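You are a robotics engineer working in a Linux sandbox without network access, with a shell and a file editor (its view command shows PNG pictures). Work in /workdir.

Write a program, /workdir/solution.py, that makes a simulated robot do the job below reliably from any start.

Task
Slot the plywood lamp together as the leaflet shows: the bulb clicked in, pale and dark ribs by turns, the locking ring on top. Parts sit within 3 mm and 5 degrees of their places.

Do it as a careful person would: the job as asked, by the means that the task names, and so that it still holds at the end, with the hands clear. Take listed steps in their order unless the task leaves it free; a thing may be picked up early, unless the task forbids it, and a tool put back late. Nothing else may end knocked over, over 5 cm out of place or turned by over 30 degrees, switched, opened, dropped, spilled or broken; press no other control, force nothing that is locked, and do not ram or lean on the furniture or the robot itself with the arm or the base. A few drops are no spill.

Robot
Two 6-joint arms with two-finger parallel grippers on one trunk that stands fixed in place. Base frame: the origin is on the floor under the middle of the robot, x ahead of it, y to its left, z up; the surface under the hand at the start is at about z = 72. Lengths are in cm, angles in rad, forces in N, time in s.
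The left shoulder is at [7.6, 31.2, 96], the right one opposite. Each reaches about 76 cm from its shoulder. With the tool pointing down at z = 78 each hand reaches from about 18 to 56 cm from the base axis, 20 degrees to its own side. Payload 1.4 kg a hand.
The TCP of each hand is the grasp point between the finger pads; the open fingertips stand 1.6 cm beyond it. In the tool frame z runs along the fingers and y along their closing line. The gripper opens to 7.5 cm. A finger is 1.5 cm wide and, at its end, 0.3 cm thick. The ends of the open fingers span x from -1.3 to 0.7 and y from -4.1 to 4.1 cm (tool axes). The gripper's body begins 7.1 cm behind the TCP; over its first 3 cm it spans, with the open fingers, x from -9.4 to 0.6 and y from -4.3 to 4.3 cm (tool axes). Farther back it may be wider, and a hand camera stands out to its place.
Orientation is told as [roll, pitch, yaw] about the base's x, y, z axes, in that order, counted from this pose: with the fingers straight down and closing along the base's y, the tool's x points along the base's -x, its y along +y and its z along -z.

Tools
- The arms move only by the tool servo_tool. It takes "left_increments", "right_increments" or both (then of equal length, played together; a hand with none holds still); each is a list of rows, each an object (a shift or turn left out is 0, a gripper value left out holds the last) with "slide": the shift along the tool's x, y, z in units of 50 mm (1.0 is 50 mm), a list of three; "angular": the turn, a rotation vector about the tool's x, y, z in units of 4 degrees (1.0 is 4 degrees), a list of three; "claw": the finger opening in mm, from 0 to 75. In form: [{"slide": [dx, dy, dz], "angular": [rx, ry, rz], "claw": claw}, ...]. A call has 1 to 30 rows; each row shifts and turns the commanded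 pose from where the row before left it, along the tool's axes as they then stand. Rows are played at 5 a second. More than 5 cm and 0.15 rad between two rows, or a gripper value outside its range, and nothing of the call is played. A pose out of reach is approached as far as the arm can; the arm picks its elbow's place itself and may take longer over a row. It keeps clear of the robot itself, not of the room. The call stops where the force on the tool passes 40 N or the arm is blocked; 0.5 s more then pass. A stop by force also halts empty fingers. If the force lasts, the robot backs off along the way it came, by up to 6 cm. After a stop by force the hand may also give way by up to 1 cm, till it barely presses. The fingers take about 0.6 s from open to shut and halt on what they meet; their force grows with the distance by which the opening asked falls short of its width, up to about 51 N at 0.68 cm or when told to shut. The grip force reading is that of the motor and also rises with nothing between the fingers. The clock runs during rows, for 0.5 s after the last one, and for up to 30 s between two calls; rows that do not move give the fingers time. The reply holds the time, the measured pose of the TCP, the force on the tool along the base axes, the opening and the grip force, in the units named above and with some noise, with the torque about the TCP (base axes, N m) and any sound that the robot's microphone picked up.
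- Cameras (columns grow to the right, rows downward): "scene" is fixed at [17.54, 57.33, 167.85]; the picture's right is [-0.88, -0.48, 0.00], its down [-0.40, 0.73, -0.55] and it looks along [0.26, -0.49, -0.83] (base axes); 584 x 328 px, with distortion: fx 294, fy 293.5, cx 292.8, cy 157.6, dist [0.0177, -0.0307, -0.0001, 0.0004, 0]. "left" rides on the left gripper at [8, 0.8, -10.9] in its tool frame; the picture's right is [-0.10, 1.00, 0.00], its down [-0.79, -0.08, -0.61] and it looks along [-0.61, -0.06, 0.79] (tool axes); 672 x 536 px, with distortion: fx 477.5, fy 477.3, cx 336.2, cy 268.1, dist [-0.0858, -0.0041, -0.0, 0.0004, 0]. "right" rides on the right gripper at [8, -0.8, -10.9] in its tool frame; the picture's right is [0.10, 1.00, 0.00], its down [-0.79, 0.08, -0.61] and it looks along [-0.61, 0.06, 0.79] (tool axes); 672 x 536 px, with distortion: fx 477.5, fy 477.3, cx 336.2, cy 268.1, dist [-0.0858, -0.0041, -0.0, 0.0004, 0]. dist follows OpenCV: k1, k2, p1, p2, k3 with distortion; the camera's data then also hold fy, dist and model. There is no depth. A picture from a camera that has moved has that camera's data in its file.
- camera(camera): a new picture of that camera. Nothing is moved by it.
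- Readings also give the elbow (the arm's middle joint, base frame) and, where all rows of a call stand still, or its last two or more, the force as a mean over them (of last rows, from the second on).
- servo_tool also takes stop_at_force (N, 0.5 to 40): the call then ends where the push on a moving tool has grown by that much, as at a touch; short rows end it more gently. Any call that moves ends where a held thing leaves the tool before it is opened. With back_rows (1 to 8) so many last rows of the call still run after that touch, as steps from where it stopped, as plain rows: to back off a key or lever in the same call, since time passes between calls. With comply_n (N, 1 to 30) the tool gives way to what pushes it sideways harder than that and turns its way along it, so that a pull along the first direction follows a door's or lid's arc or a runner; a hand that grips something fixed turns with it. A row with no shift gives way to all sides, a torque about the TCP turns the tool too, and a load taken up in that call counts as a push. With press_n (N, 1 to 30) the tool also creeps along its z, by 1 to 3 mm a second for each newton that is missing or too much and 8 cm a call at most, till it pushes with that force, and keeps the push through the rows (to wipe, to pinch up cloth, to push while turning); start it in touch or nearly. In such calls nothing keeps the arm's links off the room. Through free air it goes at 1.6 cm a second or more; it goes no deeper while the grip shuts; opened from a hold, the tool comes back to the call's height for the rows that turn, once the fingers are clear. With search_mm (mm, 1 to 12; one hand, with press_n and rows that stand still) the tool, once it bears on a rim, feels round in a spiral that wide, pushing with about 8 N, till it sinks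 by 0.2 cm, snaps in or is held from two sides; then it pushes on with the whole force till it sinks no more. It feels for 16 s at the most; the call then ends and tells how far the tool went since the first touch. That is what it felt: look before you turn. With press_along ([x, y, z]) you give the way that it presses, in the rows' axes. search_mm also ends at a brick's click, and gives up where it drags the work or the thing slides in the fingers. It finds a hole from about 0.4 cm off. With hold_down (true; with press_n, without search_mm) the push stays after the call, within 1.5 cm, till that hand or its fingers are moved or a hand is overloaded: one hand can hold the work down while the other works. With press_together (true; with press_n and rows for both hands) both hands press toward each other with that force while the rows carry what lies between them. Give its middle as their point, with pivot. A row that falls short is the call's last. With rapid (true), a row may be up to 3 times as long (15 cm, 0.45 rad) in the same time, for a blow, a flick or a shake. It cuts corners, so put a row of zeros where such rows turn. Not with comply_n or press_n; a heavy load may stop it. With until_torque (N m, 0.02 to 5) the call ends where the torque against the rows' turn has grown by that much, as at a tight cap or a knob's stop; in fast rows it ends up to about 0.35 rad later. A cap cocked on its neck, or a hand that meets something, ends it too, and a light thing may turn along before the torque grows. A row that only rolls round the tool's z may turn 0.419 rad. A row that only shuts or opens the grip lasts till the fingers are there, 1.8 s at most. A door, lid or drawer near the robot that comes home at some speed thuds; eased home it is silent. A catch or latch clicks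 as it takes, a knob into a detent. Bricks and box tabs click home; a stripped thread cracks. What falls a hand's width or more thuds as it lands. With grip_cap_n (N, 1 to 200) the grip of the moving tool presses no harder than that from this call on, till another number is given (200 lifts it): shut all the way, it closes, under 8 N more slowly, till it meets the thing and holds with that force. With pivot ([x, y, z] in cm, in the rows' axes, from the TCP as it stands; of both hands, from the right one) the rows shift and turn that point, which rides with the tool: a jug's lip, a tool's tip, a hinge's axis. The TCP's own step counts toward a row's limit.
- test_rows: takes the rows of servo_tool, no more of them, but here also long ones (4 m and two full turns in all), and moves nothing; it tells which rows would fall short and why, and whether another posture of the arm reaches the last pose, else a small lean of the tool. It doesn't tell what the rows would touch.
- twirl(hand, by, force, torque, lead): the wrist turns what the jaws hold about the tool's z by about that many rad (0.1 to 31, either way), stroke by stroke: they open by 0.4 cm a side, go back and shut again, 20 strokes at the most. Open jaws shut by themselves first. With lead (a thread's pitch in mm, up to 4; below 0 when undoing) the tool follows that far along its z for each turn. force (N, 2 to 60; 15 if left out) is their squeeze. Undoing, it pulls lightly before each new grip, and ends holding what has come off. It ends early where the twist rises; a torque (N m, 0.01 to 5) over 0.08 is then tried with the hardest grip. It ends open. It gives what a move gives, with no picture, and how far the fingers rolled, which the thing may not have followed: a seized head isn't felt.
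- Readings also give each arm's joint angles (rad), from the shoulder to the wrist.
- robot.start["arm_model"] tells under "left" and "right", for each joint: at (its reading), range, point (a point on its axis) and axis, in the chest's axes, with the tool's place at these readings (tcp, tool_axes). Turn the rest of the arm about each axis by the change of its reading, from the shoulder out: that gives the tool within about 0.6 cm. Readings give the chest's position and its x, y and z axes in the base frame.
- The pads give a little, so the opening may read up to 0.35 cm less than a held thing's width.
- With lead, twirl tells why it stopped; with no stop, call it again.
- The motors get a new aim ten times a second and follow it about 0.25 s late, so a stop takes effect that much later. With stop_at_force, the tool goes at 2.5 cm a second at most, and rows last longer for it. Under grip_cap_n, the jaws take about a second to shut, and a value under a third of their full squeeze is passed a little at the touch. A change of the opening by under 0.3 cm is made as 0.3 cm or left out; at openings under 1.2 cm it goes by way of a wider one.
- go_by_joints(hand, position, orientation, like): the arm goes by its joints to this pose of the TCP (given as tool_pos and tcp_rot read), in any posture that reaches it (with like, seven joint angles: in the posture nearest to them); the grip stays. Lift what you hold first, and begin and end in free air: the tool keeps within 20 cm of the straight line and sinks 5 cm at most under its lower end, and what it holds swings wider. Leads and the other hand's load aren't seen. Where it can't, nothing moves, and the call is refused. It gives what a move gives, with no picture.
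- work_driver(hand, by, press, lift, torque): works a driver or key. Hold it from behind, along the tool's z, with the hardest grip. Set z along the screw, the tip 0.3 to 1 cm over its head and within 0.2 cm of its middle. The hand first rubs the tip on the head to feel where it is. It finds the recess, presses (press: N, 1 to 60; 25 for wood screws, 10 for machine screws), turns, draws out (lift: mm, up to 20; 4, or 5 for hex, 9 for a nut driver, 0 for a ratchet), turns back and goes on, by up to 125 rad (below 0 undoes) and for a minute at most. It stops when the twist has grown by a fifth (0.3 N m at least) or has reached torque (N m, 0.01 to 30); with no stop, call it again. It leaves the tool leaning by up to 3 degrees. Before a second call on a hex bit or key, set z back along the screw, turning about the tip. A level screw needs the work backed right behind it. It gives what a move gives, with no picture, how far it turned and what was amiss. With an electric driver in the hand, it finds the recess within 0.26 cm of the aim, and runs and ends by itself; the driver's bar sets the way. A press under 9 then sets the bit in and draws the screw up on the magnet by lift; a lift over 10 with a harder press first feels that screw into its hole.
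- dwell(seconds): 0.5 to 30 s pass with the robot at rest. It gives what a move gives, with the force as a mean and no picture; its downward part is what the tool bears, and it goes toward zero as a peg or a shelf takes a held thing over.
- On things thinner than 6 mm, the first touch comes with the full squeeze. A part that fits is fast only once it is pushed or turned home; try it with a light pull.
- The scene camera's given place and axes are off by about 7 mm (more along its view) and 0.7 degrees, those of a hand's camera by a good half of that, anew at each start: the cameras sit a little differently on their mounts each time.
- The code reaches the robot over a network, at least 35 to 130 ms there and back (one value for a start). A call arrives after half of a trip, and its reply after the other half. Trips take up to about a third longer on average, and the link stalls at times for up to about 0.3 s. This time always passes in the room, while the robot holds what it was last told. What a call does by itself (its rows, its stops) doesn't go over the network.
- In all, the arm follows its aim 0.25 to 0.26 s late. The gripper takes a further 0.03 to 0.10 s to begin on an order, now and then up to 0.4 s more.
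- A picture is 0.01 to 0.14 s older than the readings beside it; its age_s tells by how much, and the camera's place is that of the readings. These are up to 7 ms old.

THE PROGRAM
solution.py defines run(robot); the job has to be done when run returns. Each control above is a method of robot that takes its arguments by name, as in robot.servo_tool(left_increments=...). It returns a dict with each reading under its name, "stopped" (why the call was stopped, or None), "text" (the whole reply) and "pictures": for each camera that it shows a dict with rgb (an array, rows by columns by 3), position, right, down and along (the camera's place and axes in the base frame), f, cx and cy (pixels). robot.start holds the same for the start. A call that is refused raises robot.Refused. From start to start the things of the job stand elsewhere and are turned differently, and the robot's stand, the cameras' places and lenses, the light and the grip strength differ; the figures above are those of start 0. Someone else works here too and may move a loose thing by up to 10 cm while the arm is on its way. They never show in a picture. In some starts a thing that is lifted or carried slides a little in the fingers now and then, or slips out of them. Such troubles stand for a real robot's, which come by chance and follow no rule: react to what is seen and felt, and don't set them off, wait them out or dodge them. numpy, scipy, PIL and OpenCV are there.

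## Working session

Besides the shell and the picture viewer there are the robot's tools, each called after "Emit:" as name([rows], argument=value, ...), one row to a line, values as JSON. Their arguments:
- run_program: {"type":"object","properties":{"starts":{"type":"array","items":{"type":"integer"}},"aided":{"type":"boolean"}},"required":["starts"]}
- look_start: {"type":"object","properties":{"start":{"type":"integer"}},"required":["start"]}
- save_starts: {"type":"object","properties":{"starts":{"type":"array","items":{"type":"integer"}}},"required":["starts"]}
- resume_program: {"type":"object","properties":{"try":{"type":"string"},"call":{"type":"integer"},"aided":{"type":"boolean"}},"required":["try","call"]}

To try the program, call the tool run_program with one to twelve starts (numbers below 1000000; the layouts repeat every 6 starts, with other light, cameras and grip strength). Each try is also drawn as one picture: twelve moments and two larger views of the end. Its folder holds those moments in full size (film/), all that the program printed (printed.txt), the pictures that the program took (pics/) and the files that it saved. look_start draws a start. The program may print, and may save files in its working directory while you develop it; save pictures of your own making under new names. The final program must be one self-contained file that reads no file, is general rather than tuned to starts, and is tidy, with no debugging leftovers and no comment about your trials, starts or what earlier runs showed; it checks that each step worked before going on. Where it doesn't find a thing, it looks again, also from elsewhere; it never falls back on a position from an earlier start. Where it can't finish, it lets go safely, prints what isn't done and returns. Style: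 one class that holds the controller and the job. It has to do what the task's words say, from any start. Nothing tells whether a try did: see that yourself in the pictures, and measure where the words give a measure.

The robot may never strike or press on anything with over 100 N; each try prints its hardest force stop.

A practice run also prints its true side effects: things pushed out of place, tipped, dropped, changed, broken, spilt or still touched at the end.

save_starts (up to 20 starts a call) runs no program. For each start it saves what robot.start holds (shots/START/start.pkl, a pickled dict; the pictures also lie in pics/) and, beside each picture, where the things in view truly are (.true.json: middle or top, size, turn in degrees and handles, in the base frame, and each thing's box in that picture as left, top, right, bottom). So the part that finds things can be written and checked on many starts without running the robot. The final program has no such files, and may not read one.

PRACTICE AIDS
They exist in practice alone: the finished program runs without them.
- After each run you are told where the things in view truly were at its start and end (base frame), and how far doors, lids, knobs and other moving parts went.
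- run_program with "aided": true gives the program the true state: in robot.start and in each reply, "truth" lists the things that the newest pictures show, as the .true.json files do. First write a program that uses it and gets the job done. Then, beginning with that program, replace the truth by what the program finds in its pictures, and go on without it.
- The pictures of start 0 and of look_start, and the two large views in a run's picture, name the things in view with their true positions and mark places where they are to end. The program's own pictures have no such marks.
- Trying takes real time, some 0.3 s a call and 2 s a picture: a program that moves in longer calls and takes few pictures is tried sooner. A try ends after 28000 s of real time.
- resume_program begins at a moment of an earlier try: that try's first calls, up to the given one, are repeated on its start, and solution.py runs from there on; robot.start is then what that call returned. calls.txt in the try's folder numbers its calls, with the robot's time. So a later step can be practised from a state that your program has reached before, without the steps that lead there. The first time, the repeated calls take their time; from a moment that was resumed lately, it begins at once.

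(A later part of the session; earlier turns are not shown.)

```bash
cd /workdir && cat dev/p3_parts.py
```

```text
# ------------------------------------------------------------------ the parts' shapes (cm)

FOOT_RADIUS, FOOT_HEIGHT = 9.5, 2.4
RECESS_RADIUS, RECESS_DEPTH, PIN_TOP = 2.52, 1.4, -0.55
SLOT_INNER, SLOT_OUTER, SLOT_WIDTH = 5.39, 8.41, 0.42
BULB_RADIUS, BULB_HEIGHT = 1.4, 4.7
TUBE_RADIUS, TUBE_BORE, TUBE_LENGTH = 2.5, 2.15, 16.0
WHEEL_RADIUS, WHEEL_DISC, WHEEL_PLUG = 6.5, 0.6, 0.8
KNOB_RADIUS, KNOB_HEIGHT = 1.08, 2.0
RING_OUTER, RING_INNER, RING_THICKNESS = 8.3, 6.67, 0.6
RACK_HEIGHT, RACK_PITCH = 2.0, 3.6
RACK_BACK, RACK_FRONT, RACK_END = 3.6, 10.52, 11.15
RIB_THICKNESS = 0.4
# A rib's corners as distance from the lamp's axis and height above the foot.
RIB_TAB = [(5.1, 0), (5.39, 0), (5.39, -1.2), (5.59, -1.41), (8.19, -1.41), (8.39, -1.2), (8.39, 0), (9.02, 0)]
RIB_BODY = [(9.02, 0), (9.8, 2.2), (10.19, 4.4), (10.29, 6.7), (9.96, 9.3), (9.3, 12), (8.0, 15.8), (6.58, 15.8),
            (6.58, 16.6), (6.0, 17.52), (5.2, 17.52), (5.2, 13), (6.0, 11.5), (6.93, 9.2), (7.32, 7), (7.18, 5.2),
            (6.26, 2.5), (5.1, 0)]
AROUND = np.arange(0, 360, 6.0)


def finger_outline(opening):
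    """Silhouette of both fingers in the tool's frame."""
    one = placed(shift(y=opening / 2), np.vstack([
        line((0.56, 0.335, 1.27), (0.57, 0.69, -0.8), 10, EY), line((0.61, 0.59, -0.83), (0.635, 1.85, -3.9), 10, EY),
        line((-0.36, 0.02, 1.61), (0.57, 0.03, 1.63), 8, -EY), line((-3.29, 0.09, -1.47), (-0.55, 0, 1.62), 10, -EY)]))
    return np.vstack([one, placed(pose_of(axes=np.diag([1, -1, 1])), one)])


def finger_solids(opening):
    corners = np.array([(0.65, 0, 1.65), (0.65, 0.35, 1.65), (-0.6, 0, 1.65), (0.7, 0, -7), (0.7, 2.7, -5.8),
                        (-8.3, 0, -6), (-8.3, 2.5, -6)]) + [0, opening / 2, 0]
    return [corners, corners * [1, -1, 1]]


def flat_on_pads(held):
    """A rib's pose in the tool's frame with its faces laid against the finger pads."""
    across = EY * np.sign(held[1, 1])
    return pose_of(held[:3, 3] * [1, 0, 1], square(np.c_[held[:3, 0] * [1, 0, 1], across, held[:3, 2] * [1, 0, 1]]))


def hand_solids(opening):
    body = [(x, y, z) for x in (-9.4, 0.8) for y in (-4.5, 4.5) for z in (-7, -10)]
    wrist = [(x, y, z) for x in (-8.5, -0.3) for y in (-4.5, 4.5) for z in (-10, -27)]
    camera = [(x, y, z) for x in (0, 10.3) for y in (-2.3, 2.3) for z in (-10.3, -13.8)]
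    return finger_solids(opening) + [np.array(box, float) for box in (body, wrist, camera)]


def cylinder(radius, low, high):
    heights = np.linspace(low, high, int((high - low) / 2.5) + 2)
    return np.vstack([arc(radius, height, AROUND[::3], 1)[:, :3] for height in heights])


def foot_outline(eye, slots=range(12), recess=True):
    """The foot's frame lies in the middle of its top face, x along slot 0."""
    half = SLOT_WIDTH / 2
    slot = np.vstack([line((SLOT_INNER, half, 0), (SLOT_OUTER, half, 0), 7, EY),
                      line((SLOT_INNER, -half, 0), (SLOT_OUTER, -half, 0), 7, -EY),
                      arc(SLOT_INNER, 0, [0], -1), arc(SLOT_OUTER, 0, [0], 1)])
    near = np.array([heading(angle) @ eye > FOOT_RADIUS + 1 for angle in AROUND])
    far = np.array([heading(angle) @ eye < FOOT_RADIUS - 1 for angle in AROUND])
    pieces = [placed(spin(30 * k), slot) for k in slots]
    pieces += [arc(FOOT_RADIUS, 0, AROUND[near], -1), arc(FOOT_RADIUS, 0, AROUND[far], -1, PALE)]
    return np.vstack(pieces + [arc(RECESS_RADIUS, 0, AROUND[::2], 1)] * recess)


def flanks(radius, low, high, eye, count, layer=EITHER):
    """The two sides of an upright cylinder's silhouette."""
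    half = np.degrees(np.arccos(min(radius / np.hypot(*eye[:2]), 1)))
    outs = [heading(bearing(eye) + half), heading(bearing(eye) - half)]
    return np.vstack([line(radius * out + low * EZ, radius * out + high * EZ, count, out, layer) for out in outs])


def bulb_outline(eye):
    """The bulb's frame lies in the middle of its underside."""
    middle = (BULB_HEIGHT - BULB_RADIUS) * EZ
    distance = np.linalg.norm(eye - middle)
    toward, side = (eye - middle) / distance, heading(bearing(eye) + 90)
    angles = np.radians(np.arange(-84, 85, 7.0))[:, None]
    out = np.cos(angles) * np.cross(toward, side) + np.sin(angles) * side
    lean = BULB_RADIUS / distance
    dome = np.c_[middle + BULB_RADIUS * (lean * toward + np.sqrt(1 - lean ** 2) * out), np.cross(toward, out), -out,
                 np.full(len(out), PALE)]
    return np.vstack([dome, arc(BULB_RADIUS, 2.95, bearing(eye) + np.arange(-70, 71, 7), -1, WARM)])


def bulb_base_outline(eye):
    """What shows of a bulb between the fingers."""
    return np.vstack([flanks(BULB_RADIUS, 0, 1.5, eye, 5),
                      arc(BULB_RADIUS - 0.03, 0, bearing(eye) + np.arange(-60, 61, 5), 1, EITHER)])


def tube_outline(eye, lower_end=EITHER):
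    """The tube's frame lies in the middle of its upper end."""
    pieces = [flanks(TUBE_RADIUS, -TUBE_LENGTH + 0.3, -0.3, eye, 20),
              arc(TUBE_RADIUS, -TUBE_LENGTH, bearing(eye) + np.arange(-60, 61, 10), -1, lower_end)]
    if eye[2] > 0.2 * np.hypot(*eye[:2]):
        return np.vstack(pieces + [arc(TUBE_RADIUS, 0, AROUND[::2], -1), arc(TUBE_BORE, 0, AROUND[::2], 1)])
    return np.vstack(pieces + [arc(TUBE_RADIUS, 0, bearing(eye) + np.arange(-60, 61, 10), 1, EITHER)])


def wheel_outline(eye):
    """The wheel's frame lies in the middle of its disc's top face, x along notch 0."""
    notch = [arc(5.15, 0, [0], -1, EITHER)]
    for side in (1, -1):
        notch += [line((5.15, 0.23 * side, 0), (6.08, 0.23 * side, 0), 3, side * EY, EITHER),
                  line((6.08, 0.23 * side, 0), (6.48, 0.45 * side, 0), 1, side * EY, EITHER)]
    notch = np.vstack(notch)
    pieces = [placed(spin(30 * k), notch) for k in range(12)]
    for k in range(12):
        layer = BRIGHT if heading(30 * k + 15) @ eye > WHEEL_RADIUS + 2 else PALE
        pieces.append(arc(WHEEL_RADIUS, 0, 30 * k + np.arange(7, 24, 4), -1, layer))
    return np.vstack(pieces + [flanks(KNOB_RADIUS, 0.2, KNOB_HEIGHT - 0.4, eye, 4, BRIGHT),
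                               arc(KNOB_RADIUS, 0, bearing(eye) + np.arange(-60, 61, 20), 1)])


def ring_outline(eye):
    """The ring's frame lies in the middle of its top face."""
    nearness = np.array([heading(angle) @ eye for angle in AROUND])
    return np.vstack([arc(RING_OUTER, 0, AROUND[nearness < RING_OUTER], -1, WARM),
                      arc(RING_OUTER, 0, AROUND[nearness > RING_OUTER + 4], -1),
                      arc(RING_INNER, 0, AROUND[nearness > RING_INNER], 1, WARM),
                      arc(RING_INNER, 0, AROUND[nearness < RING_INNER - 4], 1)])


def lifted_ring_outline(eye):
    """The ring with its lower edges, against whatever is behind it."""
    nearness = np.array([heading(angle) @ eye for angle in AROUND])
    return any_edge(np.vstack([ring_outline(eye), arc(RING_OUTER, -RING_THICKNESS, AROUND[nearness > RING_OUTER + 4], 1),
                               arc(RING_INNER, -RING_THICKNESS, AROUND[nearness < RING_INNER - 8], 1)]))


def rib_outline(eye, tab=False):
    """A rib's frame is that of the foot with the rib in slot 0; a rack's that of a rib in its middle."""
    half, pieces = RIB_THICKNESS / 2, []
    corners = np.insert(RIB_TAB[:-1] * tab + RIB_BODY, 1, 0, axis=1).astype(float)
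    for start, end in zip(corners, corners[1:]):
        out = np.cross(EY, end - start)
        count = int(np.linalg.norm(end - start) / 0.4 + 0.5)
        for side in (1, -1):
            faces_eye, face_shows = out @ (eye - start) > 0, side * eye[1] > half
            if faces_eye or face_shows:
                brighter = side * EY if faces_eye else out
                pieces.append(line(start + side * half * EY, end + side * half * EY, count, brighter))
    for corner in corners[[4, 5] if tab else [0]]:
        ray = (corner - eye)[[0, 2]]
        if not tab or (ray[1] / ray[0] > 1) == (corner[0] < 8.3):
            pieces.append(line(corner - 0.15 * EY, corner + 0.15 * EY, 4, -EZ))
    return np.vstack(pieces)


def rack_place(index):
    return shift(y=RACK_PITCH * (index - 2.5))


def rack_outline(eye, ribs=range(6)):
    pieces = [line((RACK_FRONT, -RACK_END, 0), (RACK_FRONT, RACK_END, 0), 40, -EX),
              line((RACK_BACK, -RACK_END, 0), (RACK_BACK, RACK_END, 0), 30, EX, WARM)]
    for side in (1, -1):
        corner = np.array([RACK_FRONT, side * RACK_END, 0])
        pieces.append(line((RACK_BACK, side * RACK_END, 0), corner, 16, -side * EY, WARM))
        pieces.append(line(corner, corner - RACK_HEIGHT * EZ, 6, side * EY))
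    for index in ribs:
        place = rack_place(index)
        pieces.append(placed(place, rib_outline(eye - place[:3, 3])[::3]))
    return np.vstack(pieces)


RIB_SOLIDS = [np.array([(r, y, h) for r, h in piece for y in (-0.2, 0.2)])
              for piece in (RIB_TAB[1:-1], RIB_BODY[:4] + RIB_BODY[-4:], RIB_BODY[3:-3])]
RIB_AREA = cv2.dilate(cv2.fillPoly(np.zeros((220, 120), np.uint8), [np.int32(np.add(RIB_BODY, [0, 2]) * 10)], 1),
                      np.ones((4, 4)))  # in mm, from 2 cm under the foot's top


def in_sight(points, eye, slots, core):
    """Which points (foot's frame) are hidden by neither the foot, the ribs in `slots` nor the cylinders of `core`."""
    rays = eye - points + 1e-6
    hidden = points[:, 2] < -0.3
    for slot in slots:
        axes = spin(30 * slot)[:3, :3]
        starts, ways = points @ axes, rays @ axes
        for side in (-0.25, 0.25):
            share = (side - starts[:, 1]) / ways[:, 1]
            spots = 10 * (starts + share[:, None] * ways + 2 * EZ)
            across = RIB_AREA[np.clip(spots[:, 2], 0, 219).astype(int), np.clip(spots[:, 0], 0, 119).astype(int)]
            hidden |= (share > 0) & (share < 1) & (across > 0)
    for radius, low, high in core:
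        first, last = np.sort(np.clip(([[low], [high]] - points[:, 2]) / rays[:, 2], 0.01, 1), axis=0)
        nearest = np.clip(-(points * rays)[:, :2].sum(1) / (rays[:, :2] ** 2).sum(1), first, last)
        hidden |= (last > first) & (np.hypot(*(points + nearest[:, None] * rays)[:, :2].T) < radius + 0.15)
    return ~hidden


def lamp_outline(eye, slots, core):
    """The foot, and the lower ends of the ribs that stand in it."""
    foot = foot_outline(eye, [slot for slot in range(12) if slot not in slots], recess=len(core) < 2)
    pieces = [foot[in_sight(foot[:, :3], eye, slots, core)]]
    for slot in slots:
        place = spin(30 * slot)
        own_eye = eye @ place[:3, :3]
        side = np.sign(own_eye[1])
        rib = np.vstack([rib_outline(own_eye), line((5.3, 0.2 * side, 0), (9, 0.2 * side, 0), 7, side * EY)])
        rib = placed(place, rib[rib[:, 2] < 2.2])
        pieces.append(rib[in_sight(rib[:, :3], eye, set(slots) - {slot}, core)])
    return np.vstack(pieces)


# Ways to rub a part about on the rim of its seat: strokes through sways, in the part's frame.
SPIRAL = [[-0.5 * EZ]] + [[k / 16 * heading(45 * k), (k + 1) / 16 * heading(45 * k + 45)] for k in range(3, 24, 2)]
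ACROSS = [[-0.7 * EZ], [1.3 * EY], [-1.3 * EY], [-EZ], [-1.2 * EZ]]

# What is known of each kind of part.
#   level: the height of its frame where it lies at first
#   slack, yaws, least: how it is fitted to pictures there; held_...: the same between the fingers
#   grip: the tool's pose in its frame; opening, width: of the fingers before and while they hold it
#   seat: the height of its frame above the foot in the lamp; hover: how far above that it is brought
#   posts: from which bearings and at what heights the other hand looks at it there; own_view: the holding hand looks too
#   tip: its point that touches first; depth: how far it sinks from there
#   push, strokes: how it seeks its seat; home: the forces that press it home
BULB = SimpleNamespace(
    name="bulb", outline=bulb_outline, solids=[cylinder(BULB_RADIUS, 0, BULB_HEIGHT)], level=TABLE,
    slack=(0.5, 0.5, 0.15, 0.1, 0.1, 0.01), yaws=(0,), least=25,
    held_outline=bulb_base_outline, held_slack=(0.2, 0.2, 0.5, 2, 2, 0.01),
    grip=tool_at((0, 0, 3.2), 0, 5), opening=4.5, width=2.7, seat=-RECESS_DEPTH, hover=4.0,
    posts=((55, 8),), own_view=True, tip=0 * EZ, depth=0.85, push=2.5, strokes=SPIRAL, home=(5, 10, 15, 20, 25, 30))
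TUBE = SimpleNamespace(
    name="tube", outline=tube_outline, solids=[cylinder(TUBE_RADIUS, -TUBE_LENGTH, 0)], level=TABLE + TUBE_LENGTH,
    slack=(0.5, 0.5, 0.5, 0.7, 0.7, 0.01), yaws=(0,), least=30,
    held_outline=lambda eye: tube_outline(eye, BRIGHT), held_slack=(0.5, 0.5, 0.7, 2, 2, 0.01),
    grip=tool_at((0, 0, -4), 0, 45), opening=7.5, width=4.9, seat=TUBE_LENGTH - RECESS_DEPTH, hover=7.4,
    posts=((84, 6), (48, 6)), own_view=False, tip=-TUBE_LENGTH * EZ, depth=RECESS_DEPTH, push=2.0, strokes=SPIRAL, home=(3, 4, 6))
WHEEL = SimpleNamespace(
    name="wheel", outline=wheel_outline, level=TABLE + WHEEL_DISC + WHEEL_PLUG,
    solids=[cylinder(WHEEL_RADIUS, -WHEEL_DISC, 0), cylinder(KNOB_RADIUS, 0, KNOB_HEIGHT)],
    slack=(0.5, 0.5, 0.5, 1, 1, 3), yaws=range(-12, 13, 6), least=60,
    held_outline=wheel_outline, held_slack=(0.5, 0.5, 0.7, 3, 3, 3),
    grip=tool_at((0, 0, 2.0), 0, 18), opening=4.2, width=2.05, seat=TUBE.seat + WHEEL_DISC, hover=4.0,
    posts=((55, 8),), own_view=False, tip=-(WHEEL_DISC + WHEEL_PLUG) * EZ, depth=WHEEL_PLUG, push=1.5, strokes=SPIRAL, home=(3, 4))
RIB = SimpleNamespace(
    name="rib", solids=RIB_SOLIDS, level=TABLE + RACK_HEIGHT, slack=(1, 1, 0.7, 1, 1, 3), least=45,
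    held_outline=lambda eye: rib_outline(eye, tab=True), held_slack=(0.5, 0.06, 0.5, 0.12, 3, 0.12),
    grip=tool_at((9.4, 0, 6.3), 180, 45), opening=1.6, width=0.35, seat=0.0, hover=3.2,
    posts=((55, 8),), own_view=True, tip=np.array([6.9, 0, -1.4]), depth=1.4, push=1.5, strokes=ACROSS, home=(3, 4, 6))
RING = SimpleNamespace(
    name="ring", outline=ring_outline, solids=[cylinder(RING_OUTER, -RING_THICKNESS, 0)], level=TABLE + 1.6,
    slack=(0.5, 0.5, 0.5, 1, 1, 0.01), yaws=(0,), least=40,
    held_outline=lifted_ring_outline, held_slack=(0.5, 0.5, 0.7, 3, 3, 0.01),
    grip=tool_at((-0.5, 7.485, 0.45), 0, 22), opening=3.4, width=1.55, seat=15.8 + RING_THICKNESS, hover=5.0,
    posts=((55, 14),), own_view=False, tip=-RING_THICKNESS * EZ, depth=1.7)
KINDS = {kind.name: kind for kind in (BULB, TUBE, WHEEL, RING)}
CORE = [(BULB_RADIUS, 0, 3.3), (TUBE_RADIUS, 0, TUBE.seat), (WHEEL_RADIUS, TUBE.seat, WHEEL.seat)]


def spot_foot(view):
    """Find the bare foot by its slots, even if the camera's pose is off by some degrees."""
    grey = view.layers[BRIGHT]
    ground = cv2.morphologyEx(grey, cv2.MORPH_CLOSE, np.ones((15, 15)))
    dark = ((grey < 0.6 * ground) & (ground > 90) & (view.free > 0)).astype(np.uint8)
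    middles, ends = [], []
    for contour in cv2.findContours(dark, cv2.RETR_LIST, cv2.CHAIN_APPROX_NONE)[0]:
        if 20 < len(contour) < 300:
            rays = cv2.undistortPoints(contour.astype(float), view.lens, view.dist)[:, 0]
            rays = np.c_[rays, np.ones(len(rays))] @ view.pose[:3, :3].T
            spots = view.pose[:3, 3] + rays * (TABLE + FOOT_HEIGHT - view.pose[2, 3]) / np.minimum(rays[:, 2:], -0.05)
            middle = spots.mean(0)
            axes = np.linalg.svd(spots - middle, full_matrices=False)[2]
            length, width = np.ptp((spots - middle) @ axes[:2].T, axis=0)
            if 2.2 < length < 4.2 and width < 0.9:
                middles += [middle, middle]
                ends += [middle + 6.9 * axes[0], middle - 6.9 * axes[0]]
    if not ends:
        return None
    middles, ends = np.array(middles), np.array(ends)
    close = np.linalg.norm(ends[:, None] - ends, axis=2) < 2.0
    members = close[close.sum(1).argmax()]
    if members.sum() < 5:
        return None
    centre, middles = ends[members].mean(0), middles[members]
    angles = np.radians([bearing(middle - centre) for middle in middles])
    yaw = np.angle(np.exp(12j * angles).sum()) / 12
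    model = np.array([6.9 * heading(30 * k) for k in np.round((angles - yaw) * 6 / np.pi)])
    guess, target = pose_of(centre) @ spin(np.degrees(yaw)), project(view, middles)
    change = least_squares(lambda x: np.r_[(project(view, carry(guess @ step_of(x), model)) - target).ravel(), 8 * x[3:]],
                           np.zeros(6), loss="soft_l1").x
    result = fit([view], foot_outline, guess @ step_of(change), (3, 3, 3, 8, 8, 8), (6, 4, 3, 2, 2))
    return result.pose if result.share > 0.6 and result.hits > 90 else None
```

```bash
cd /workdir && cat dev/p4_ctl.py
```

```text
Trouble = RuntimeError


class LampBuilder:
    """Drives both arms, keeps track of the parts and builds the lamp.

    Poses are true poses in the base frame; `told` marks what the robot itself reports."""

    def __init__(self, robot):
        self.robot = robot
        self.reply = robot.start
        self.chain = {hand: chain_of(robot.start, hand) for hand in HANDS}
        self.faults = {hand: np.zeros(10) for hand in HANDS}
        self.command = {hand: self.told(hand) for hand in HANDS}
        self.told_mount = {hand: inverse(self.told(hand)) @ camera_pose(robot.start["pictures"][hand]) for hand in HANDS}
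        self.mount = dict(self.told_mount)
        self.lead = np.eye(4)  # by how much the working hand is aimed beyond its goal, against friction
        self.foot = shift(42, 0, TABLE + FOOT_HEIGHT)
        self.first_foot = self.foot
        self.loose = {}  # where each part that is still to be picked was last seen, by name
        self.racks = {}  # on each hand's side: its pose, and its ribs from the lamp outward
        self.core = []  # bulb, tube and wheel as far as they are fitted
        self.slots = []  # of the foot, that hold a rib

    # -------------------------------------------------------------- moving

    def told(self, hand):
        return pose_of(self.reply[hand + "_tool_pos"],
                       Rotation.from_euler("xyz", self.reply[hand + "_tcp_rot"]).as_matrix() @ TOOL_DOWN)

    def joints(self, hand):
        return np.array(self.reply[hand + "_joint angles"])[JOINTS]

    def opening(self, hand):
        return self.reply[hand + "_width"]

    def flex(self, hand, joints=None):
        return flex(self.chain[hand], self.joints(hand) if joints is None else joints, self.faults[hand])

    def tool(self, hand):
        """Where the tool is."""
        return self.told(hand) @ self.flex(hand)

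    def aim(self, hand):
        """Where the tool is told to be."""
        return self.command[hand] @ self.flex(hand)

    def command_for(self, hand, goal, joints):
        """The command that brings the tool to a true pose, its joint angles and their margin."""
        for _ in range(3):
            command = goal @ inverse(self.flex(hand, joints))
            joints, margin = solve_joints(self.chain[hand], command, joints)
        return command, joints, margin

    def margin(self, hand, goal):
        """How easily the hand reaches a pose (rad from a joint limit; negative: not at all)."""
        return self.command_for(hand, goal, solve_joints(self.chain[hand], goal)[0])[2]

    def rows_for(self, hand, path, step, twist):
        """Servo rows along straight legs through the poses of `path`, and the commands they reach."""
        rows, commands = [], []
        start, command, joints = self.aim(hand), self.command[hand], self.joints(hand)
        for goal in path:
            leg = gap(start, goal)
            count = int(np.ceil(max(np.linalg.norm(leg[:3]) / step, np.linalg.norm(leg[3:]) / np.radians(twist), 1e-3)))
            for k in range(1, count + 1):
                target, joints, margin = self.command_for(hand, between(start, goal, k / count), joints)
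                if margin < 0.005:
                    return None, None
                change, command = gap(command, target), target
                rows.append({"slide": list(change[:3] / 5), "angular": list(np.degrees(change[3:]) / 4)})
                commands.append(command)
            start = goal
        return rows, commands

    def move(self, hand, path, step=3.0, twist=6.0, claw=None, rest=0, **options):
        """Follow a path at `step` cm and `twist` degrees a row; False if it was not played to its end."""
        rows, commands = self.rows_for(hand, path, step, twist)
        if rows is None:
            return False
        if claw is not None:
            rows[0]["claw"] = 10 * claw
        rows, commands = rows + [{}] * rest, commands + commands[-1:] * rest
        for k in range(0, len(rows), 30):
            self.reply = self.robot.servo_tool(**{hand + "_increments": rows[k:k + 30]}, **options)
            self.command[hand] = commands[k:k + 30][-1]
            if self.reply["stopped"] or "out of reach" in self.reply["text"]:
                self.command[hand] = self.told(hand)
                return False
        return True

    def reaches(self, hand, path):
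        """Whether the robot would play a path to its end."""
        rows = self.rows_for(hand, path, 12, 30)[0]
        return rows is not None and "would fall short" not in self.robot.test_rows(**{hand + "_increments": rows[:30]})["text"]

    def follow(self, hand, path, step=3.0, twist=6.0, claw=None):
        if not self.move(hand, path, step, twist, claw, rest=1):
            raise Trouble(f"the {hand} hand was kept from its goal")

    def go(self, hand, goal, claw):
        """Take an empty hand to a pose, passing over all parts."""
        if self.aim(hand)[2, 3] < CLEAR - 1:
            self.follow(hand, [raised(self.aim(hand))])
        self.follow(hand, [raised(goal), goal], claw=claw)
        lag = gap(self.told(hand), self.command[hand])
        if np.linalg.norm(lag[:3]) > 0.8 or np.linalg.norm(lag[3:]) > 0.025:  # count was lost at a stop
            self.command[hand] = self.told(hand)

    def creep(self, hand, path, step=0.4, twist=1.5):
        self.follow(hand, [self.lead @ goal for goal in path], step, twist)

    def approach(self, hand, stages, step=0.5):
        """Go through poses one by one, making up for the lag seen at each."""
        self.lead = np.eye(4)
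        for stage, gain in zip(stages, (1.0, 0.8, 0.6, 0.6, 0.6)):
            self.creep(hand, [stage], step, 2.0)
            tool = self.tool(hand)
            self.lead = between(tool, stage, gain) @ inverse(tool) @ self.lead

    def pushing(self, hand, goal, point, force):
        """The aim with which the soft arm, held at `goal`, pushes with `force` (N) at `point`."""
        joints = self.joints(hand)
        pose, points, axes = forward(self.chain[hand], joints)
        torques = np.cross(axes, point - points) @ force / 100
        return forward(self.chain[hand], joints + torques / STIFFNESS)[0] @ inverse(pose) @ goal

    def grip(self, hand, opening, force=200):
        self.reply = self.robot.servo_tool(**{hand + "_increments": [{"claw": 10 * opening}]}, grip_cap_n=force)
        return self.opening(hand)

    # -------------------------------------------------------------- looking

    def look(self, hand):
        view = view_of(self.robot.camera(camera=hand)["pictures"][hand])
        view.hand, view.joints, view.opening = hand, self.joints(hand), self.opening(hand)
        view.other = [carry(self.tool(OTHER[hand]), solid) for solid in hand_solids(self.opening(OTHER[hand]))]
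        return self.place_view(view)

    def place_view(self, view):
        """Give a view its true pose and mask both hands, by the present calibration."""
        hand = view.hand
        view.tool = view.told @ inverse(self.told_mount[hand]) @ self.flex(hand, view.joints)
        view.pose = view.tool @ self.mount[hand]
        view.free = np.ones_like(view.free)
        view.free[GRIPPER_ROW:] = 0
        return covered(view, view.other + [carry(view.tool, solid) for solid in finger_solids(view.opening)], 5)

    def viewpoint(self, hand, target, yaw, tilt, distance, angle=24.0, roll=0.0):
        """Tool pose above all parts that shows `target` at `angle` degrees from the fingers' direction."""
        axes = tool_at((0, 0, 0), yaw, tilt) @ spin(roll, EX)
        sight = carry(axes, [-np.sin(np.radians(angle)), 0, np.cos(np.radians(angle))])
        pose = pose_of(target) @ axes @ pose_of(-self.mount[hand][:3, 3])
        return pose_of(-sight * max(distance, (pose[2, 3] - CLEAR) / sight[2])) @ pose

    def calibrate_mount(self, hand, views):
        """Where the camera sits on the hand, from the fingers' silhouette."""
        brightest = np.minimum(np.max([view.layers[BRIGHT] for view in views], axis=0), 130)
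        blend = SimpleNamespace(**{**vars(views[0]), "layers": (brightest, 0 * brightest), "pose": np.eye(4),
                                   "free": np.ones_like(views[0].free)})
        outline = placed(inverse(self.told_mount[hand]), finger_outline(blend.opening))
        result = fit([blend], lambda eye: outline, np.eye(4), (0.3, 0.3, 0.5, 0.2, 0.2, 0.2), (40, 25, 15, 8, 4, 2, 2))
        if result.share < 0.6:
            raise Trouble(f"the {hand} camera does not show its fingers")
        self.mount[hand] = self.told_mount[hand] @ inverse(result.pose)

    def calibrate_arms(self, sightings):
        """Both arms' joint offsets and sag, from sightings (view, foot in the camera's frame)."""
        def foot_from(view, relative, faults):
            hand = view.hand
            bend = flex(self.chain[hand], view.joints, faults[HANDS.index(hand)])
            return view.told @ inverse(self.told_mount[hand]) @ bend @ self.mount[hand] @ relative

        def misses(x):
            foot, faults = first @ shift(x[20], x[21]) @ spin(x[22]), x[:20].reshape(2, 10)
            errors = np.array([gap(foot, foot_from(*sighting, faults)) for sighting in sightings])
            return np.r_[(errors / [0.12, 0.12, 0.12, 0.004, 0.004, 0.004]).ravel(), x[:20] / spread]

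        def unturned(view, relative):
            yaw = bearing((inverse(first) @ foot_from(view, relative, none))[:2, 0])
            return view, relative @ spin(wrap(yaw, 30) - yaw)

        spread, none = np.tile(np.radians([1.5, 3, 3, 4, 3, 4, 2, 1.5, 1.5, 1.5]), 2), np.zeros((2, 10))
        first = upright(foot_from(*sightings[0], none), TABLE + FOOT_HEIGHT)
        sightings = [unturned(*sighting) for sighting in sightings]
        result = least_squares(misses, np.zeros(23), x_scale=np.r_[spread, 1, 1, 1])
        self.faults = dict(zip(HANDS, result.x[:20].reshape(2, 10)))
        self.foot = first @ shift(*result.x[20:22]) @ spin(result.x[22])
        return np.abs(result.fun[:-20]).max()

    def circle_foot(self, hand):
        """Look at the foot from several sides, above all parts; returns the views and sightings."""
        views, sightings = [], []
        for yaw, tilt, roll, angle in ((40, 12, 0, 22), (5, 12, 0, 22), (15, 25, 12, 18), (40, 30, 0, 14),
                                       (70, 20, -10, 18), (80, 12, 0, 22), (40, 18, 0, 30)):
            goal = self.viewpoint(hand, self.foot[:3, 3], -SIDE[hand] * yaw, tilt, 20, angle, SIDE[hand] * roll)
            if self.move(hand, [goal], claw=7.5, rest=1):
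                views.append(self.look(hand))
                foot = spot_foot(views[-1])
                if foot is not None:
                    sightings.append((views[-1], inverse(views[-1].pose) @ foot))
                    self.foot = upright(foot, TABLE + FOOT_HEIGHT)
        return views, sightings

    def park(self, hand):
        self.go(hand, tool_at((30, 42 * SIDE[hand], CLEAR + 2), 0, 10), 7.5)

    def calibrate(self):
        """Learn both arms' faults from pictures of the foot; returns these pictures."""
        views, sightings = [], []
        self.park("right")
        for hand in HANDS:
            own_views, own_sightings = self.circle_foot(hand)
            if len(own_sightings) < 3:
                raise Trouble(f"the {hand} camera does not find the lamp's foot")
            self.calibrate_mount(hand, own_views)
            views, sightings = views + own_views, sightings + own_sightings
            self.park(hand)
        self.calibrate_arms(sightings)
        self.first_foot = self.foot
        return [self.place_view(view) for view in views]

    def locate(self, view, outline_of, guess, slack, radius=0.0, yaws=(0,)):
        """Fit a thing to a view, after a search round the guess if a radius is given."""
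        starts = search(view, outline_of, guess, radius, yaws) if radius else [guess]
        return max((fit([view], outline_of, start, slack) for start in starts), key=lambda result: result.hits)
```

```bash
cd /workdir && cat dev/p5_job.py
```

```text
    # -------------------------------------------------------------- finding

    def shoulder_bearing(self, hand, pose):
        return bearing(pose[:3, 3] - self.chain[hand].points[0])

    @staticmethod
    def is_sure(kind, result, share=0.75):
        return result.share > share and result.hits >= kind.least

    def survey(self, kind, views):
        """Note the best find of a part in any of the views, anywhere within reach."""
        finds = []
        for view in views:
            result = self.locate(view, kind.outline, shift(45, 0, kind.level), kind.slack, 50, kind.yaws)
            if self.is_sure(kind, result) and 22 < result.pose[0, 3] < 72:
                finds.append(result)
                if result.share > 0.9:
                    break
        if finds:
            self.loose[kind.name] = max(finds, key=lambda result: result.hits * result.share).pose

    def find(self, hand, kind):
        """Look for a part where it was last seen, then all round there; returns its pose and the view."""
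        last = upright(self.loose[kind.name], kind.level)
        yaw, tilt = self.shoulder_bearing(hand, last), 25 if last[0, 3] > 48 else 8
        for aside, distance in ((0, 28), (0, 38), (9, 36), (-9, 36)):
            target = np.r_[last[:2, 3], (TABLE + kind.level) / 2] + aside * heading(yaw + 90)
            goal = self.viewpoint(hand, target, yaw, tilt, distance)
            if self.reaches(hand, [raised(self.aim(hand)), goal]):
                self.go(hand, goal, 7.5)
                view = self.look(hand)
                result = self.locate(view, kind.outline, last, kind.slack, 14, kind.yaws)
                if self.is_sure(kind, result):
                    self.loose[kind.name] = result.pose
                    return result.pose, view
        raise Trouble(f"the {kind.name} is not to be found")

    def find_rack(self, hand):
        """Find the rack on a hand's side and how pale its ribs are."""
        side = SIDE[hand]
        for yaw in (0, 22, -22):
            self.go(hand, tool_at((33, 29 * side, CLEAR + 4), yaw * side, 22), 7.5)
            view = self.look(hand)
            result = self.locate(view, rack_outline, shift(60, 28 * side, RIB.level) @ spin(180), RIB.slack, 25, range(-39, 40, 3))
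            if result.share > 0.65 and result.hits > 80:
                faces = np.vstack([carry(result.pose @ rack_place(k), np.linspace((7.3, 0, 1), (8.5, 0, 9), 9)) for k in range(6)])
                board = carry(result.pose, np.linspace((9.9, -10, 0), (9.9, 10, 0), 20))
                face, wood = (np.percentile(shades(view, BRIGHT, points), 70) for points in (faces, board))
                self.racks[hand] = SimpleNamespace(pose=result.pose, ribs=list(range(6))[::-side], paleness=face / wood)
                return
        raise Trouble(f"no rack is to be found on the {hand}")

    def obstacles(self, but=None):
        """Points of the racks, their ribs and the loose parts."""
        points = [carry(pose, np.vstack(KINDS[name].solids)) for name, pose in self.loose.items() if name != but]
        for rack in self.racks.values():
            points += [carry(rack.pose, np.linspace((x, -RACK_END, 0), (x, RACK_END, 0), 9)) for x in (RACK_BACK, RACK_FRONT)]
            points += [carry(rack.pose @ rack_place(k), np.vstack(RIB_SOLIDS)) for k in rack.ribs]
        return np.vstack(points)

    def lamp_points(self):
        pieces = [cylinder(*piece) for piece in [(FOOT_RADIUS, -FOOT_HEIGHT, 0)] + self.core]
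        return carry(self.foot, np.vstack(pieces + [carry(spin(30 * k), np.vstack(RIB_SOLIDS)) for k in self.slots]))

    def see_foot(self, view, solids=(), radius=1.2):
        """The foot's pose as this view shows it."""
        view = covered(view, solids)
        for radius, yaws in ((radius, (0,) if radius < 2 else (-6, 0, 6)), (12, range(-12, 13, 6))):
            result = self.locate(view, lambda eye: lamp_outline(eye, self.slots, self.core), self.foot,
                                 (1, 1, 1, 1, 1, 2), radius, yaws)
            if result.share > 0.55 and result.hits > 45:
                self.foot = upright(result.pose, TABLE + FOOT_HEIGHT)
                return result.pose
        raise Trouble("the lamp's foot is not to be seen")

    def post_watch(self, hand, yaw=55, height=8):
        """Send a hand to where it sees the whole lamp and, from the side, the other hand's work."""
        goal = self.viewpoint(hand, self.foot[:3, 3] + height * EZ, -yaw * SIDE[hand], 25, 37, 28)
        if np.linalg.norm(gap(self.aim(hand), goal) * [1, 1, 1, 30, 30, 30]) > 1.5:
            self.go(hand, goal, 7.5)

    def visible(self, outline_of, inside, slots=None):
        """An outline without what the lamp hides of a part that has the pose `inside` in the foot's frame."""
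        def outline(eye):
            points = outline_of(eye)
            return points[in_sight(carry(inside, points[:, :3]), carry(inside, eye), self.slots if slots is None else slots, self.core)]
        return outline

    def measure(self, hand, kind, held):
        """The foot's pose and the held part's pose in the tool's frame, from one or both hands' cameras."""
        tool, foot, views = self.tool(hand), self.foot, [self.look(hand)] if kind.own_view else []
        for post in kind.posts:
            self.post_watch(OTHER[hand], *post)
            views.append(self.look(OTHER[hand]))
        solids = [carry(shift(z=-slide) @ tool @ held, solid) for solid in kind.solids for slide in (0, 0.6)]
        for view in views:
            seen = self.see_foot(view, solids)
            foot = seen if view.hand == hand else foot
            view.pose = foot @ inverse(seen) @ view.pose
        held = flat_on_pads(held) if kind is RIB else held
        outline = self.visible(kind.held_outline, inverse(foot) @ tool @ held)
        guesses = [shift(z=-slide) @ tool @ spin(pitch, EY) @ held for pitch in (0, 4, -4) for slide in (0, 0.5, 1, -0.4)]
        results = [fit(views, outline, guess, kind.held_slack, (10, 6, 4, 3, 2)) for guess in guesses]
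        self.result = best = max(results, key=lambda result: result.hits + 3 * (result is results[0]))
        self.views = views
        return foot, inverse(tool) @ best.pose

    def inspect(self, hand, kind, seat, view=None):
        """How a part lies off its seat in the lamp, as a pose in the seat's frame; None if it does not show."""
        view = view or self.look(hand)
        place = self.see_foot(view) @ seat
        result = self.locate(view, self.visible(lambda eye: any_edge(kind.outline(eye)), seat), place, (0.5, 0.5, 0.5, 2, 2, kind.slack[5]))
        return inverse(place) @ result.pose if self.is_sure(kind, result, 0.6) else None

    # -------------------------------------------------------------- picking

    def choose_grip(self, hand, kind, pose, view):
        """The tool's pose in a round part's frame that is easy to reach and keeps clear of other things."""
        points = np.vstack([self.obstacles(kind.name), self.lamp_points()])
        if kind is RING:  # the bars of its stand show as wood beside its rim
            beside = carry(pose, np.vstack([arc(radius, -RING_THICKNESS, np.arange(0, 360, 3), 1)[:, :3] for radius in (5.8, 9.2)]))
            warmth = shades(view, WARM, beside)
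            points = np.vstack([points, beside[warmth > np.percentile(warmth, 30) + 25]])
        mirror = np.diag([1, SIDE[hand], 1, 1])
        natural = self.shoulder_bearing(hand, pose) - bearing(pose[:2, 0])
        choices = []
        for aside in range(-70, 71, 7):
            grip = spin(natural + aside) @ mirror @ kind.grip @ mirror
            poses = [pose @ grip @ shift(z=-5), pose @ grip]
            room = min(clearance([carry(tool, solid) for solid in hand_solids(kind.opening)], points) for tool in poses)
            choices.append((min(room, 2.5) + 4 * min(self.margin(hand, poses[1]), 0.25) - abs(aside) / 100, grip, poses))
        for _, grip, poses in sorted(choices, key=lambda choice: -choice[0]):
            if self.reaches(hand, [raised(poses[0])] + poses):
                return grip
        raise Trouble(f"the {kind.name} is out of reach")

    def grasp(self, hand, kind, outline_of, pose, grip):
        """Close in on a part, looking on the way, and grip it; returns its pose in the tool's frame or None."""
        self.go(hand, pose @ grip @ shift(z=-5), kind.opening)
        for stages in ((-2.5, -1, 0), (0, 0)):
            result = self.locate(self.look(hand), outline_of, pose, kind.slack, 1.0)
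            if not self.is_sure(kind, result, 0.6):
                break
            pose = result.pose
            self.approach(hand, [pose @ grip @ shift(z=back) for back in stages], 1.0)
        else:
            self.grip(hand, 0)
            if self.holds(hand, kind):
                return inverse(self.tool(hand)) @ pose
            self.grip(hand, kind.opening)
        self.follow(hand, [pose @ grip @ shift(z=-5)], 1.5)
        return None

    def holds(self, hand, kind):
        return abs(self.opening(hand) - kind.width) < min(0.45, 0.55 * kind.width)

    def pick(self, kind):
        """Grasp a loose part with the hand on its side; returns that hand and the part's pose in the tool's frame."""
        hand = "left" if self.loose[kind.name][1, 3] > 3 else "right"
        self.park(OTHER[hand])
        for _ in range(4):
            pose, view = self.find(hand, kind)
            held = self.grasp(hand, kind, kind.outline, pose, self.choose_grip(hand, kind, pose, view))
            if held is not None:
                return hand, held
        raise Trouble(f"the {kind.name} cannot be grasped")

    def release(self, hand, kind):
        self.grip(hand, kind.opening)
        self.follow(hand, [self.tool(hand) @ shift(z=-5)], 1.0)

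    # -------------------------------------------------------------- fitting

    def seek(self, hand, kind, place, goal):
        """Set the held part down over its `place` and rub it about; True once it has begun to sink in."""
        tip, touch = carry(place, kind.tip) + kind.depth * EZ, shift(z=kind.depth) @ goal

        def sunk():
            return (tip - carry(self.tool(hand) @ inverse(touch), tip))[2]

        def bearing_on(sway):
            sway = place[:3, :3] @ sway
            spot = pose_of(0.15 * sway - (0.15 + max(sunk(), 0)) * EZ) @ touch
            return self.pushing(hand, spot, tip, 1.2 * sway - kind.push * EZ)

        self.creep(hand, [shift(z=-0.15) @ touch, bearing_on(0 * EZ)], 0.25)
        for stroke in kind.strokes:
            if sunk() > 0.5:
                break
            self.creep(hand, [bearing_on(sway) for sway in stroke], 0.3)
        return sunk() > 0.5

    def press(self, hand, kind, place, goal, forces):
        """Push the held part down, harder and harder until it clicks, then relax; True if it clicked."""
        tip, clicked = carry(place, kind.tip), False
        for force in forces:
            height = (carry(self.tool(hand) @ inverse(goal), tip) - tip)[2]
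            self.creep(hand, [self.pushing(hand, shift(z=max(height - 0.4, 0)) @ goal, tip, -force * EZ)], 0.6, 2.0)
            clicked = "snap" in self.reply["text"]
            if clicked:
                break
        self.creep(hand, [self.tool(hand)], 1.0, 3.0)
        return clicked

    def insert(self, hand, kind, foot, held, seat):
        """Sink the part that has just been measured over its seat into it; returns its pose in the tool's frame."""
        for offset in ((0, 0), (0, 0.1), (0, -0.1), (0.12, 0), (-0.12, 0), (0.1, 0.2), (0.1, -0.2), (0.25, 0), (0, 0)):
            place = foot @ seat @ shift(*offset)
            goal = place @ inverse(held)
            self.approach(hand, [shift(z=kind.depth + height) @ goal for height in (0.75, 0.5, 0.25)])
            if self.seek(hand, kind, place, goal):
                if self.press(hand, kind, place, goal, kind.home):
                    return held
                if kind is WHEEL or kind is RIB:  # both ends of a seated tube are hidden
                    foot, held = self.measure(hand, kind, held)
                height = carry(inverse(foot @ seat) @ self.tool(hand) @ held, kind.tip)[2] - kind.tip[2]
                if kind is not BULB and height < (0.5 if kind is TUBE else 0.25):
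                    return held
            self.creep(hand, [self.tool(hand), shift(z=kind.depth + 1.2) @ goal])
            foot, held = self.measure(hand, kind, held)
        raise Trouble(f"the {kind.name} does not go into its place")

    def bring(self, hand, kind, held, seat):
        """Carry a round part over its seat; returns the seat, turned by slots to suit the arm."""
        heading_now = bearing(-(self.foot @ seat @ inverse(held))[:2, 0])
        seat = seat @ spin(30 * round(wrap(self.shoulder_bearing(hand, self.foot) - heading_now) / 30))
        hover = shift(z=kind.hover) @ self.foot @ seat @ inverse(held)
        self.follow(hand, [raised(self.aim(hand), hover[2, 3]), hover], 2.0)
        return seat

    def fit_core(self, kind):
        """Fit the bulb, the tube or the wheel."""
        hand, held = self.pick(kind)
        seat = self.bring(hand, kind, held, shift(z=kind.seat))
        foot, held = self.measure(hand, kind, held)
        heights = np.linspace(kind.hover - 0.4, kind.depth + 1.4, 3)
        self.approach(hand, [shift(z=height) @ foot @ seat @ inverse(held) for height in heights], 0.8)
        held = self.insert(hand, kind, *self.measure(hand, kind, held), seat)
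        del self.loose[kind.name]
        if kind is BULB:
            self.slide_foot(hand, held)
        self.release(hand, kind)
        error = self.inspect(hand if kind is BULB else OTHER[hand], kind, seat)
        self.core = CORE[:len(self.core) + 1]
        return error

    # -------------------------------------------------------------- ribs

    def rib_hands(self):
        return sorted(HANDS, key=lambda hand: -self.racks[hand].paleness)

    def work_place(self, hand):
        """Where the lamp is to stand while a hand takes the next rib from its rack and fits it."""
        rack = self.racks[hand]
        rib = rack.pose @ rack_place(rack.ribs[0])
        solids, things = hand_solids(RIB.opening), self.obstacles()
        lane = np.vstack([carry(rib @ shift(out, 0, RIB.hover) @ RIB.grip, np.vstack(solids)) for out in (0, 3, 6.3)])
        lane = lane[lane[:, 2] < CLEAR + 2, :2]
        swung = spin(SIDE[hand] * (WORK_BEARING - 65)) @ RIB.grip

        def merit(place):
            room = min(np.hypot(*(things - place)[:, :2].T).min() - 10.3,
                       np.hypot(*(lane - place[:2]).T).min() - (10.3 if self.slots else WHEEL_RADIUS),
                       clearance([carry(pose_of(place) @ swung, solid) for solid in solids], things))
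            return min(room, 2.5) - 0.05 * abs(place[1] - self.first_foot[1, 3])

        return max((np.array([WORK_X, y, TABLE + FOOT_HEIGHT]) for y in np.arange(-15, 15, 0.5)), key=merit)

    def slide_foot(self, hand, held):
        """Slide the foot to its work place by the clicked bulb, and press that home again."""
        travel = self.work_place(self.rib_hands()[0]) - self.foot[:3, 3]
        if np.linalg.norm(travel) > 1.2:
            self.creep(hand, [pose_of(travel * (1 + 0.4 / np.linalg.norm(travel)) - 0.2 * EZ) @ self.tool(hand)], 0.5)
            self.press(hand, BULB, self.tool(hand) @ held, self.tool(hand), (15, 26))
            self.foot = pose_of(travel) @ self.foot

    def free_slots(self, hand):
        """The empty slots that are for this hand's ribs."""
        odd = hand != self.rib_hands()[0]
        return [k for k in range(12) if k not in self.slots and (not self.slots or (k - self.slots[0]) % 2 == odd)]

    def slot_bearing(self, hand, slot):
        """Bearing of a slot from the lamp's axis, counted toward the hand's side."""
        return SIDE[hand] * bearing((self.foot @ spin(30 * slot))[:2, 0]) % 360

    def take_rib(self, hand):
        """Grasp the next rib in the rack; returns its pose in the tool's frame."""
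        rack = self.racks[hand]
        place = rack_place(rack.ribs[0])

        def outline(eye):
            return placed(inverse(place), rack_outline(carry(place, eye), rack.ribs))

        for radius, distance in ((1.5, 28), (12, 36), (12, 42), (12, 32)):
            rib = upright(rack.pose @ place, RIB.level)
            self.go(hand, self.viewpoint(hand, carry(rib, [8, 0, 4]), bearing(-rib[:2, 0]), 28, distance), 7.5)
            result = self.locate(self.look(hand), outline, rib, RIB.slack, radius, (0,) if radius < 2 else range(-24, 25, 4))
            if self.is_sure(RIB, result, 0.65):
                rack.pose = result.pose @ inverse(place)
                held = self.grasp(hand, RIB, outline, result.pose, RIB.grip)
                if held is not None:
                    rack.ribs.pop(0)
                    return held
        raise Trouble("a rib cannot be taken from its rack")

    def bring_rib(self, hand, held, seat):
        """Lift a rib from its rack and carry it round the lamp until it hovers just outside its slot."""
        side, height = SIDE[hand], self.foot[2, 3] + RIB.hover
        self.creep(hand, [shift(z=2.2) @ self.tool(hand)], 0.4)
        lifted = upright(self.tool(hand) @ held, height + 0.3)
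        first = inverse(self.foot @ seat) @ lifted @ shift(6.3)
        edge = carry(first, [5.2, 0, 0])
        knots = np.linspace((np.hypot(*edge[:2]), bearing(edge), bearing(first[:2, 0])), (11.5, -30 * side, -20 * side), 4)
        path = [self.foot @ seat @ pose_of(radius * heading(angle) + RIB.hover * EZ) @ spin(yaw) @ shift(-5.2)
                for radius, angle, yaw in [*knots, (10.2, -12 * side, -8 * side),
                                           (7.8, 10 * side, 0), (7.7, 2 * side, 0)]]
        self.follow(hand, [rib @ inverse(held) for rib in [lifted] + path], 2.0)

    def see_notch(self, foot, seat):
        """Where the wheel's notch for a seat is in that seat's frame, by the last picture of the watching hand."""
        level = seat @ shift(z=WHEEL.seat)
        wheel = fit(self.views[-1:], self.visible(wheel_outline, level), foot @ level, (0.3, 0.3, 0.2, 1, 1, 3), (14, 8, 5, 3, 2))
        self.wheel = wheel, foot @ seat
        if not self.is_sure(WHEEL, wheel, 0.6):
            return None
        return carry(inverse(foot @ seat) @ wheel.pose, [5.9, 0, 0])

    def enter_notch(self, hand, held, upright_seat):
        """Move a hovering rib inward into the wheel's notch; returns a fresh measure and its seat, leant toward it.

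        The rib always comes from the same side, so that the play in the arm's first joint stays taken up."""
        side, seat = SIDE[hand], upright_seat
        for aside in (0, 0, 0, -0.2, 0.2, -0.2, 0.2, 0):
            foot, held = self.measure(hand, RIB, held)
            notch = self.see_notch(foot, upright_seat)
            if notch is not None:
                lean = (np.clip(notch[1], -0.5, 0.5) + side * aside) / notch[2]
                seat = upright_seat @ spin(-np.degrees(lean), EX) @ shift(0.06)
            out, across = carry(inverse(foot @ seat) @ self.tool(hand) @ held, [6.9, 0, 0])[:2] - [6.9, 0]
            if -0.2 < side * across < 0.9 and out < 3.5:
                stages = ((2.1, 0, 2.9), (1.6, 0, 2.7), (0.8, 0, 2.55), (0.1, 0, 2.4))
                self.approach(hand, [foot @ seat @ shift(*stage) @ inverse(held) for stage in stages])
                foot, held = self.measure(hand, RIB, held)
                notch = self.see_notch(foot, upright_seat)
                if notch is not None and notch[0] > 5.5:
                    return foot, held, seat
            stages = ((2.6, 0, 3), (2.6, 1.4 * side, 3), (2.5, 0.3 * side, 3))
            self.follow(hand, [foot @ seat @ shift(*stage) @ inverse(held) for stage in stages], 0.8)
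        raise Trouble("a rib does not go into the wheel's notch")

    def next_stand(self, hand, slot):
        """The foot's pose for the next rib, or after the last one as near to its first pose as the hand can turn it."""
        side, now = SIDE[hand], self.slot_bearing(hand, slot)
        for worker in self.rib_hands():
            if self.racks[worker].ribs:
                turns = [wrap(SIDE[worker] * (WORK_BEARING - self.slot_bearing(worker, k))) for k in self.free_slots(worker)]
                turn_by = min(turns, key=lambda by: abs(now + side * by - (WORK_BEARING - 35)))
                return pose_of(self.work_place(worker)) @ spin(bearing(self.foot[:2, 0]) + turn_by)
        back = side * wrap(bearing(self.first_foot[:2, 0]) - bearing(self.foot[:2, 0]))
        turn_by = side * (np.clip(now + back, WORK_BEARING - 60, WORK_BEARING - 14) - now)
        return pose_of(self.first_foot[:3, 3]) @ spin(bearing(self.foot[:2, 0]) + turn_by)

    def swing(self, hand, held, target):
        """Turn and slide the lamp to a new stand by the rib that the hand has just fitted."""
        for _ in range(3):
            centre, tool = self.foot[:3, 3], self.tool(hand)
            travel, turn_by = target[:3, 3] - centre, wrap(bearing(target[:2, 0]) - bearing(self.foot[:2, 0]))
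            if np.linalg.norm(travel) < 1.3 and abs(turn_by) < 4.5:
                return
            shares = np.linspace(0, 1, int(abs(turn_by) / 8) + 3)[1:]
            motions = [pose_of(centre + share * travel - 0.15 * EZ) @ spin(share * turn_by) @ pose_of(-centre) for share in shares]
            twisted = pose_of(tool[:3, 3]) @ spin(np.clip(turn_by, -5.5, 5.5)) @ pose_of(axes=tool[:3, :3])  # the grip yields
            self.creep(hand, [motion @ twisted for motion in motions] + [motions[-1] @ tool], 0.9, 3.0)
            self.press(hand, RIB, self.tool(hand) @ held, self.tool(hand), (3,))
            self.foot = target
            self.see_foot(self.look(hand), [carry(self.tool(hand) @ held, solid) for solid in RIB.solids], 2.5)

    def fit_rib(self, hand):
        self.post_watch(OTHER[hand])
        slot = min(self.free_slots(hand), key=lambda k: abs(self.slot_bearing(hand, k) - (WORK_BEARING - 11)))
        held = self.take_rib(hand)
        self.bring_rib(hand, held, spin(30 * slot))
        held = self.insert(hand, RIB, *self.enter_notch(hand, held, spin(30 * slot)))
        self.slots.append(slot)
        self.swing(hand, held, self.next_stand(hand, slot))
        self.release(hand, RIB)

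    # -------------------------------------------------------------- the ring

    def lay_ring(self):
        """Pinch the ring by its rim and let it go round the ribs' tips, the fingers between two of them."""
        hand, held = self.pick(RING)
        pinch = carry(inverse(held), [0, 0, 0.5])
        seat = self.bring(hand, RING, held, shift(z=RING.seat) @ spin(15 - bearing(pinch)))
        for heights in ((4.4, 3.6, 2.8), (2.2, 1.6, 1.0, 0.4)):
            foot, held = self.measure(hand, RING, held)
            self.approach(hand, [shift(z=height) @ foot @ seat @ inverse(held) for height in heights])
        self.measure(hand, RING, held)
        del self.loose[RING.name]
        self.grip(hand, RING.width + 0.7)
        self.follow(hand, [shift(z=5) @ self.tool(hand)], 0.7)
        return hand

    # -------------------------------------------------------------- the job

    def prepare(self):
        views = self.calibrate()
        for kind in KINDS.values():
            self.survey(kind, views)
        for hand in HANDS:
            self.find_rack(hand)
```

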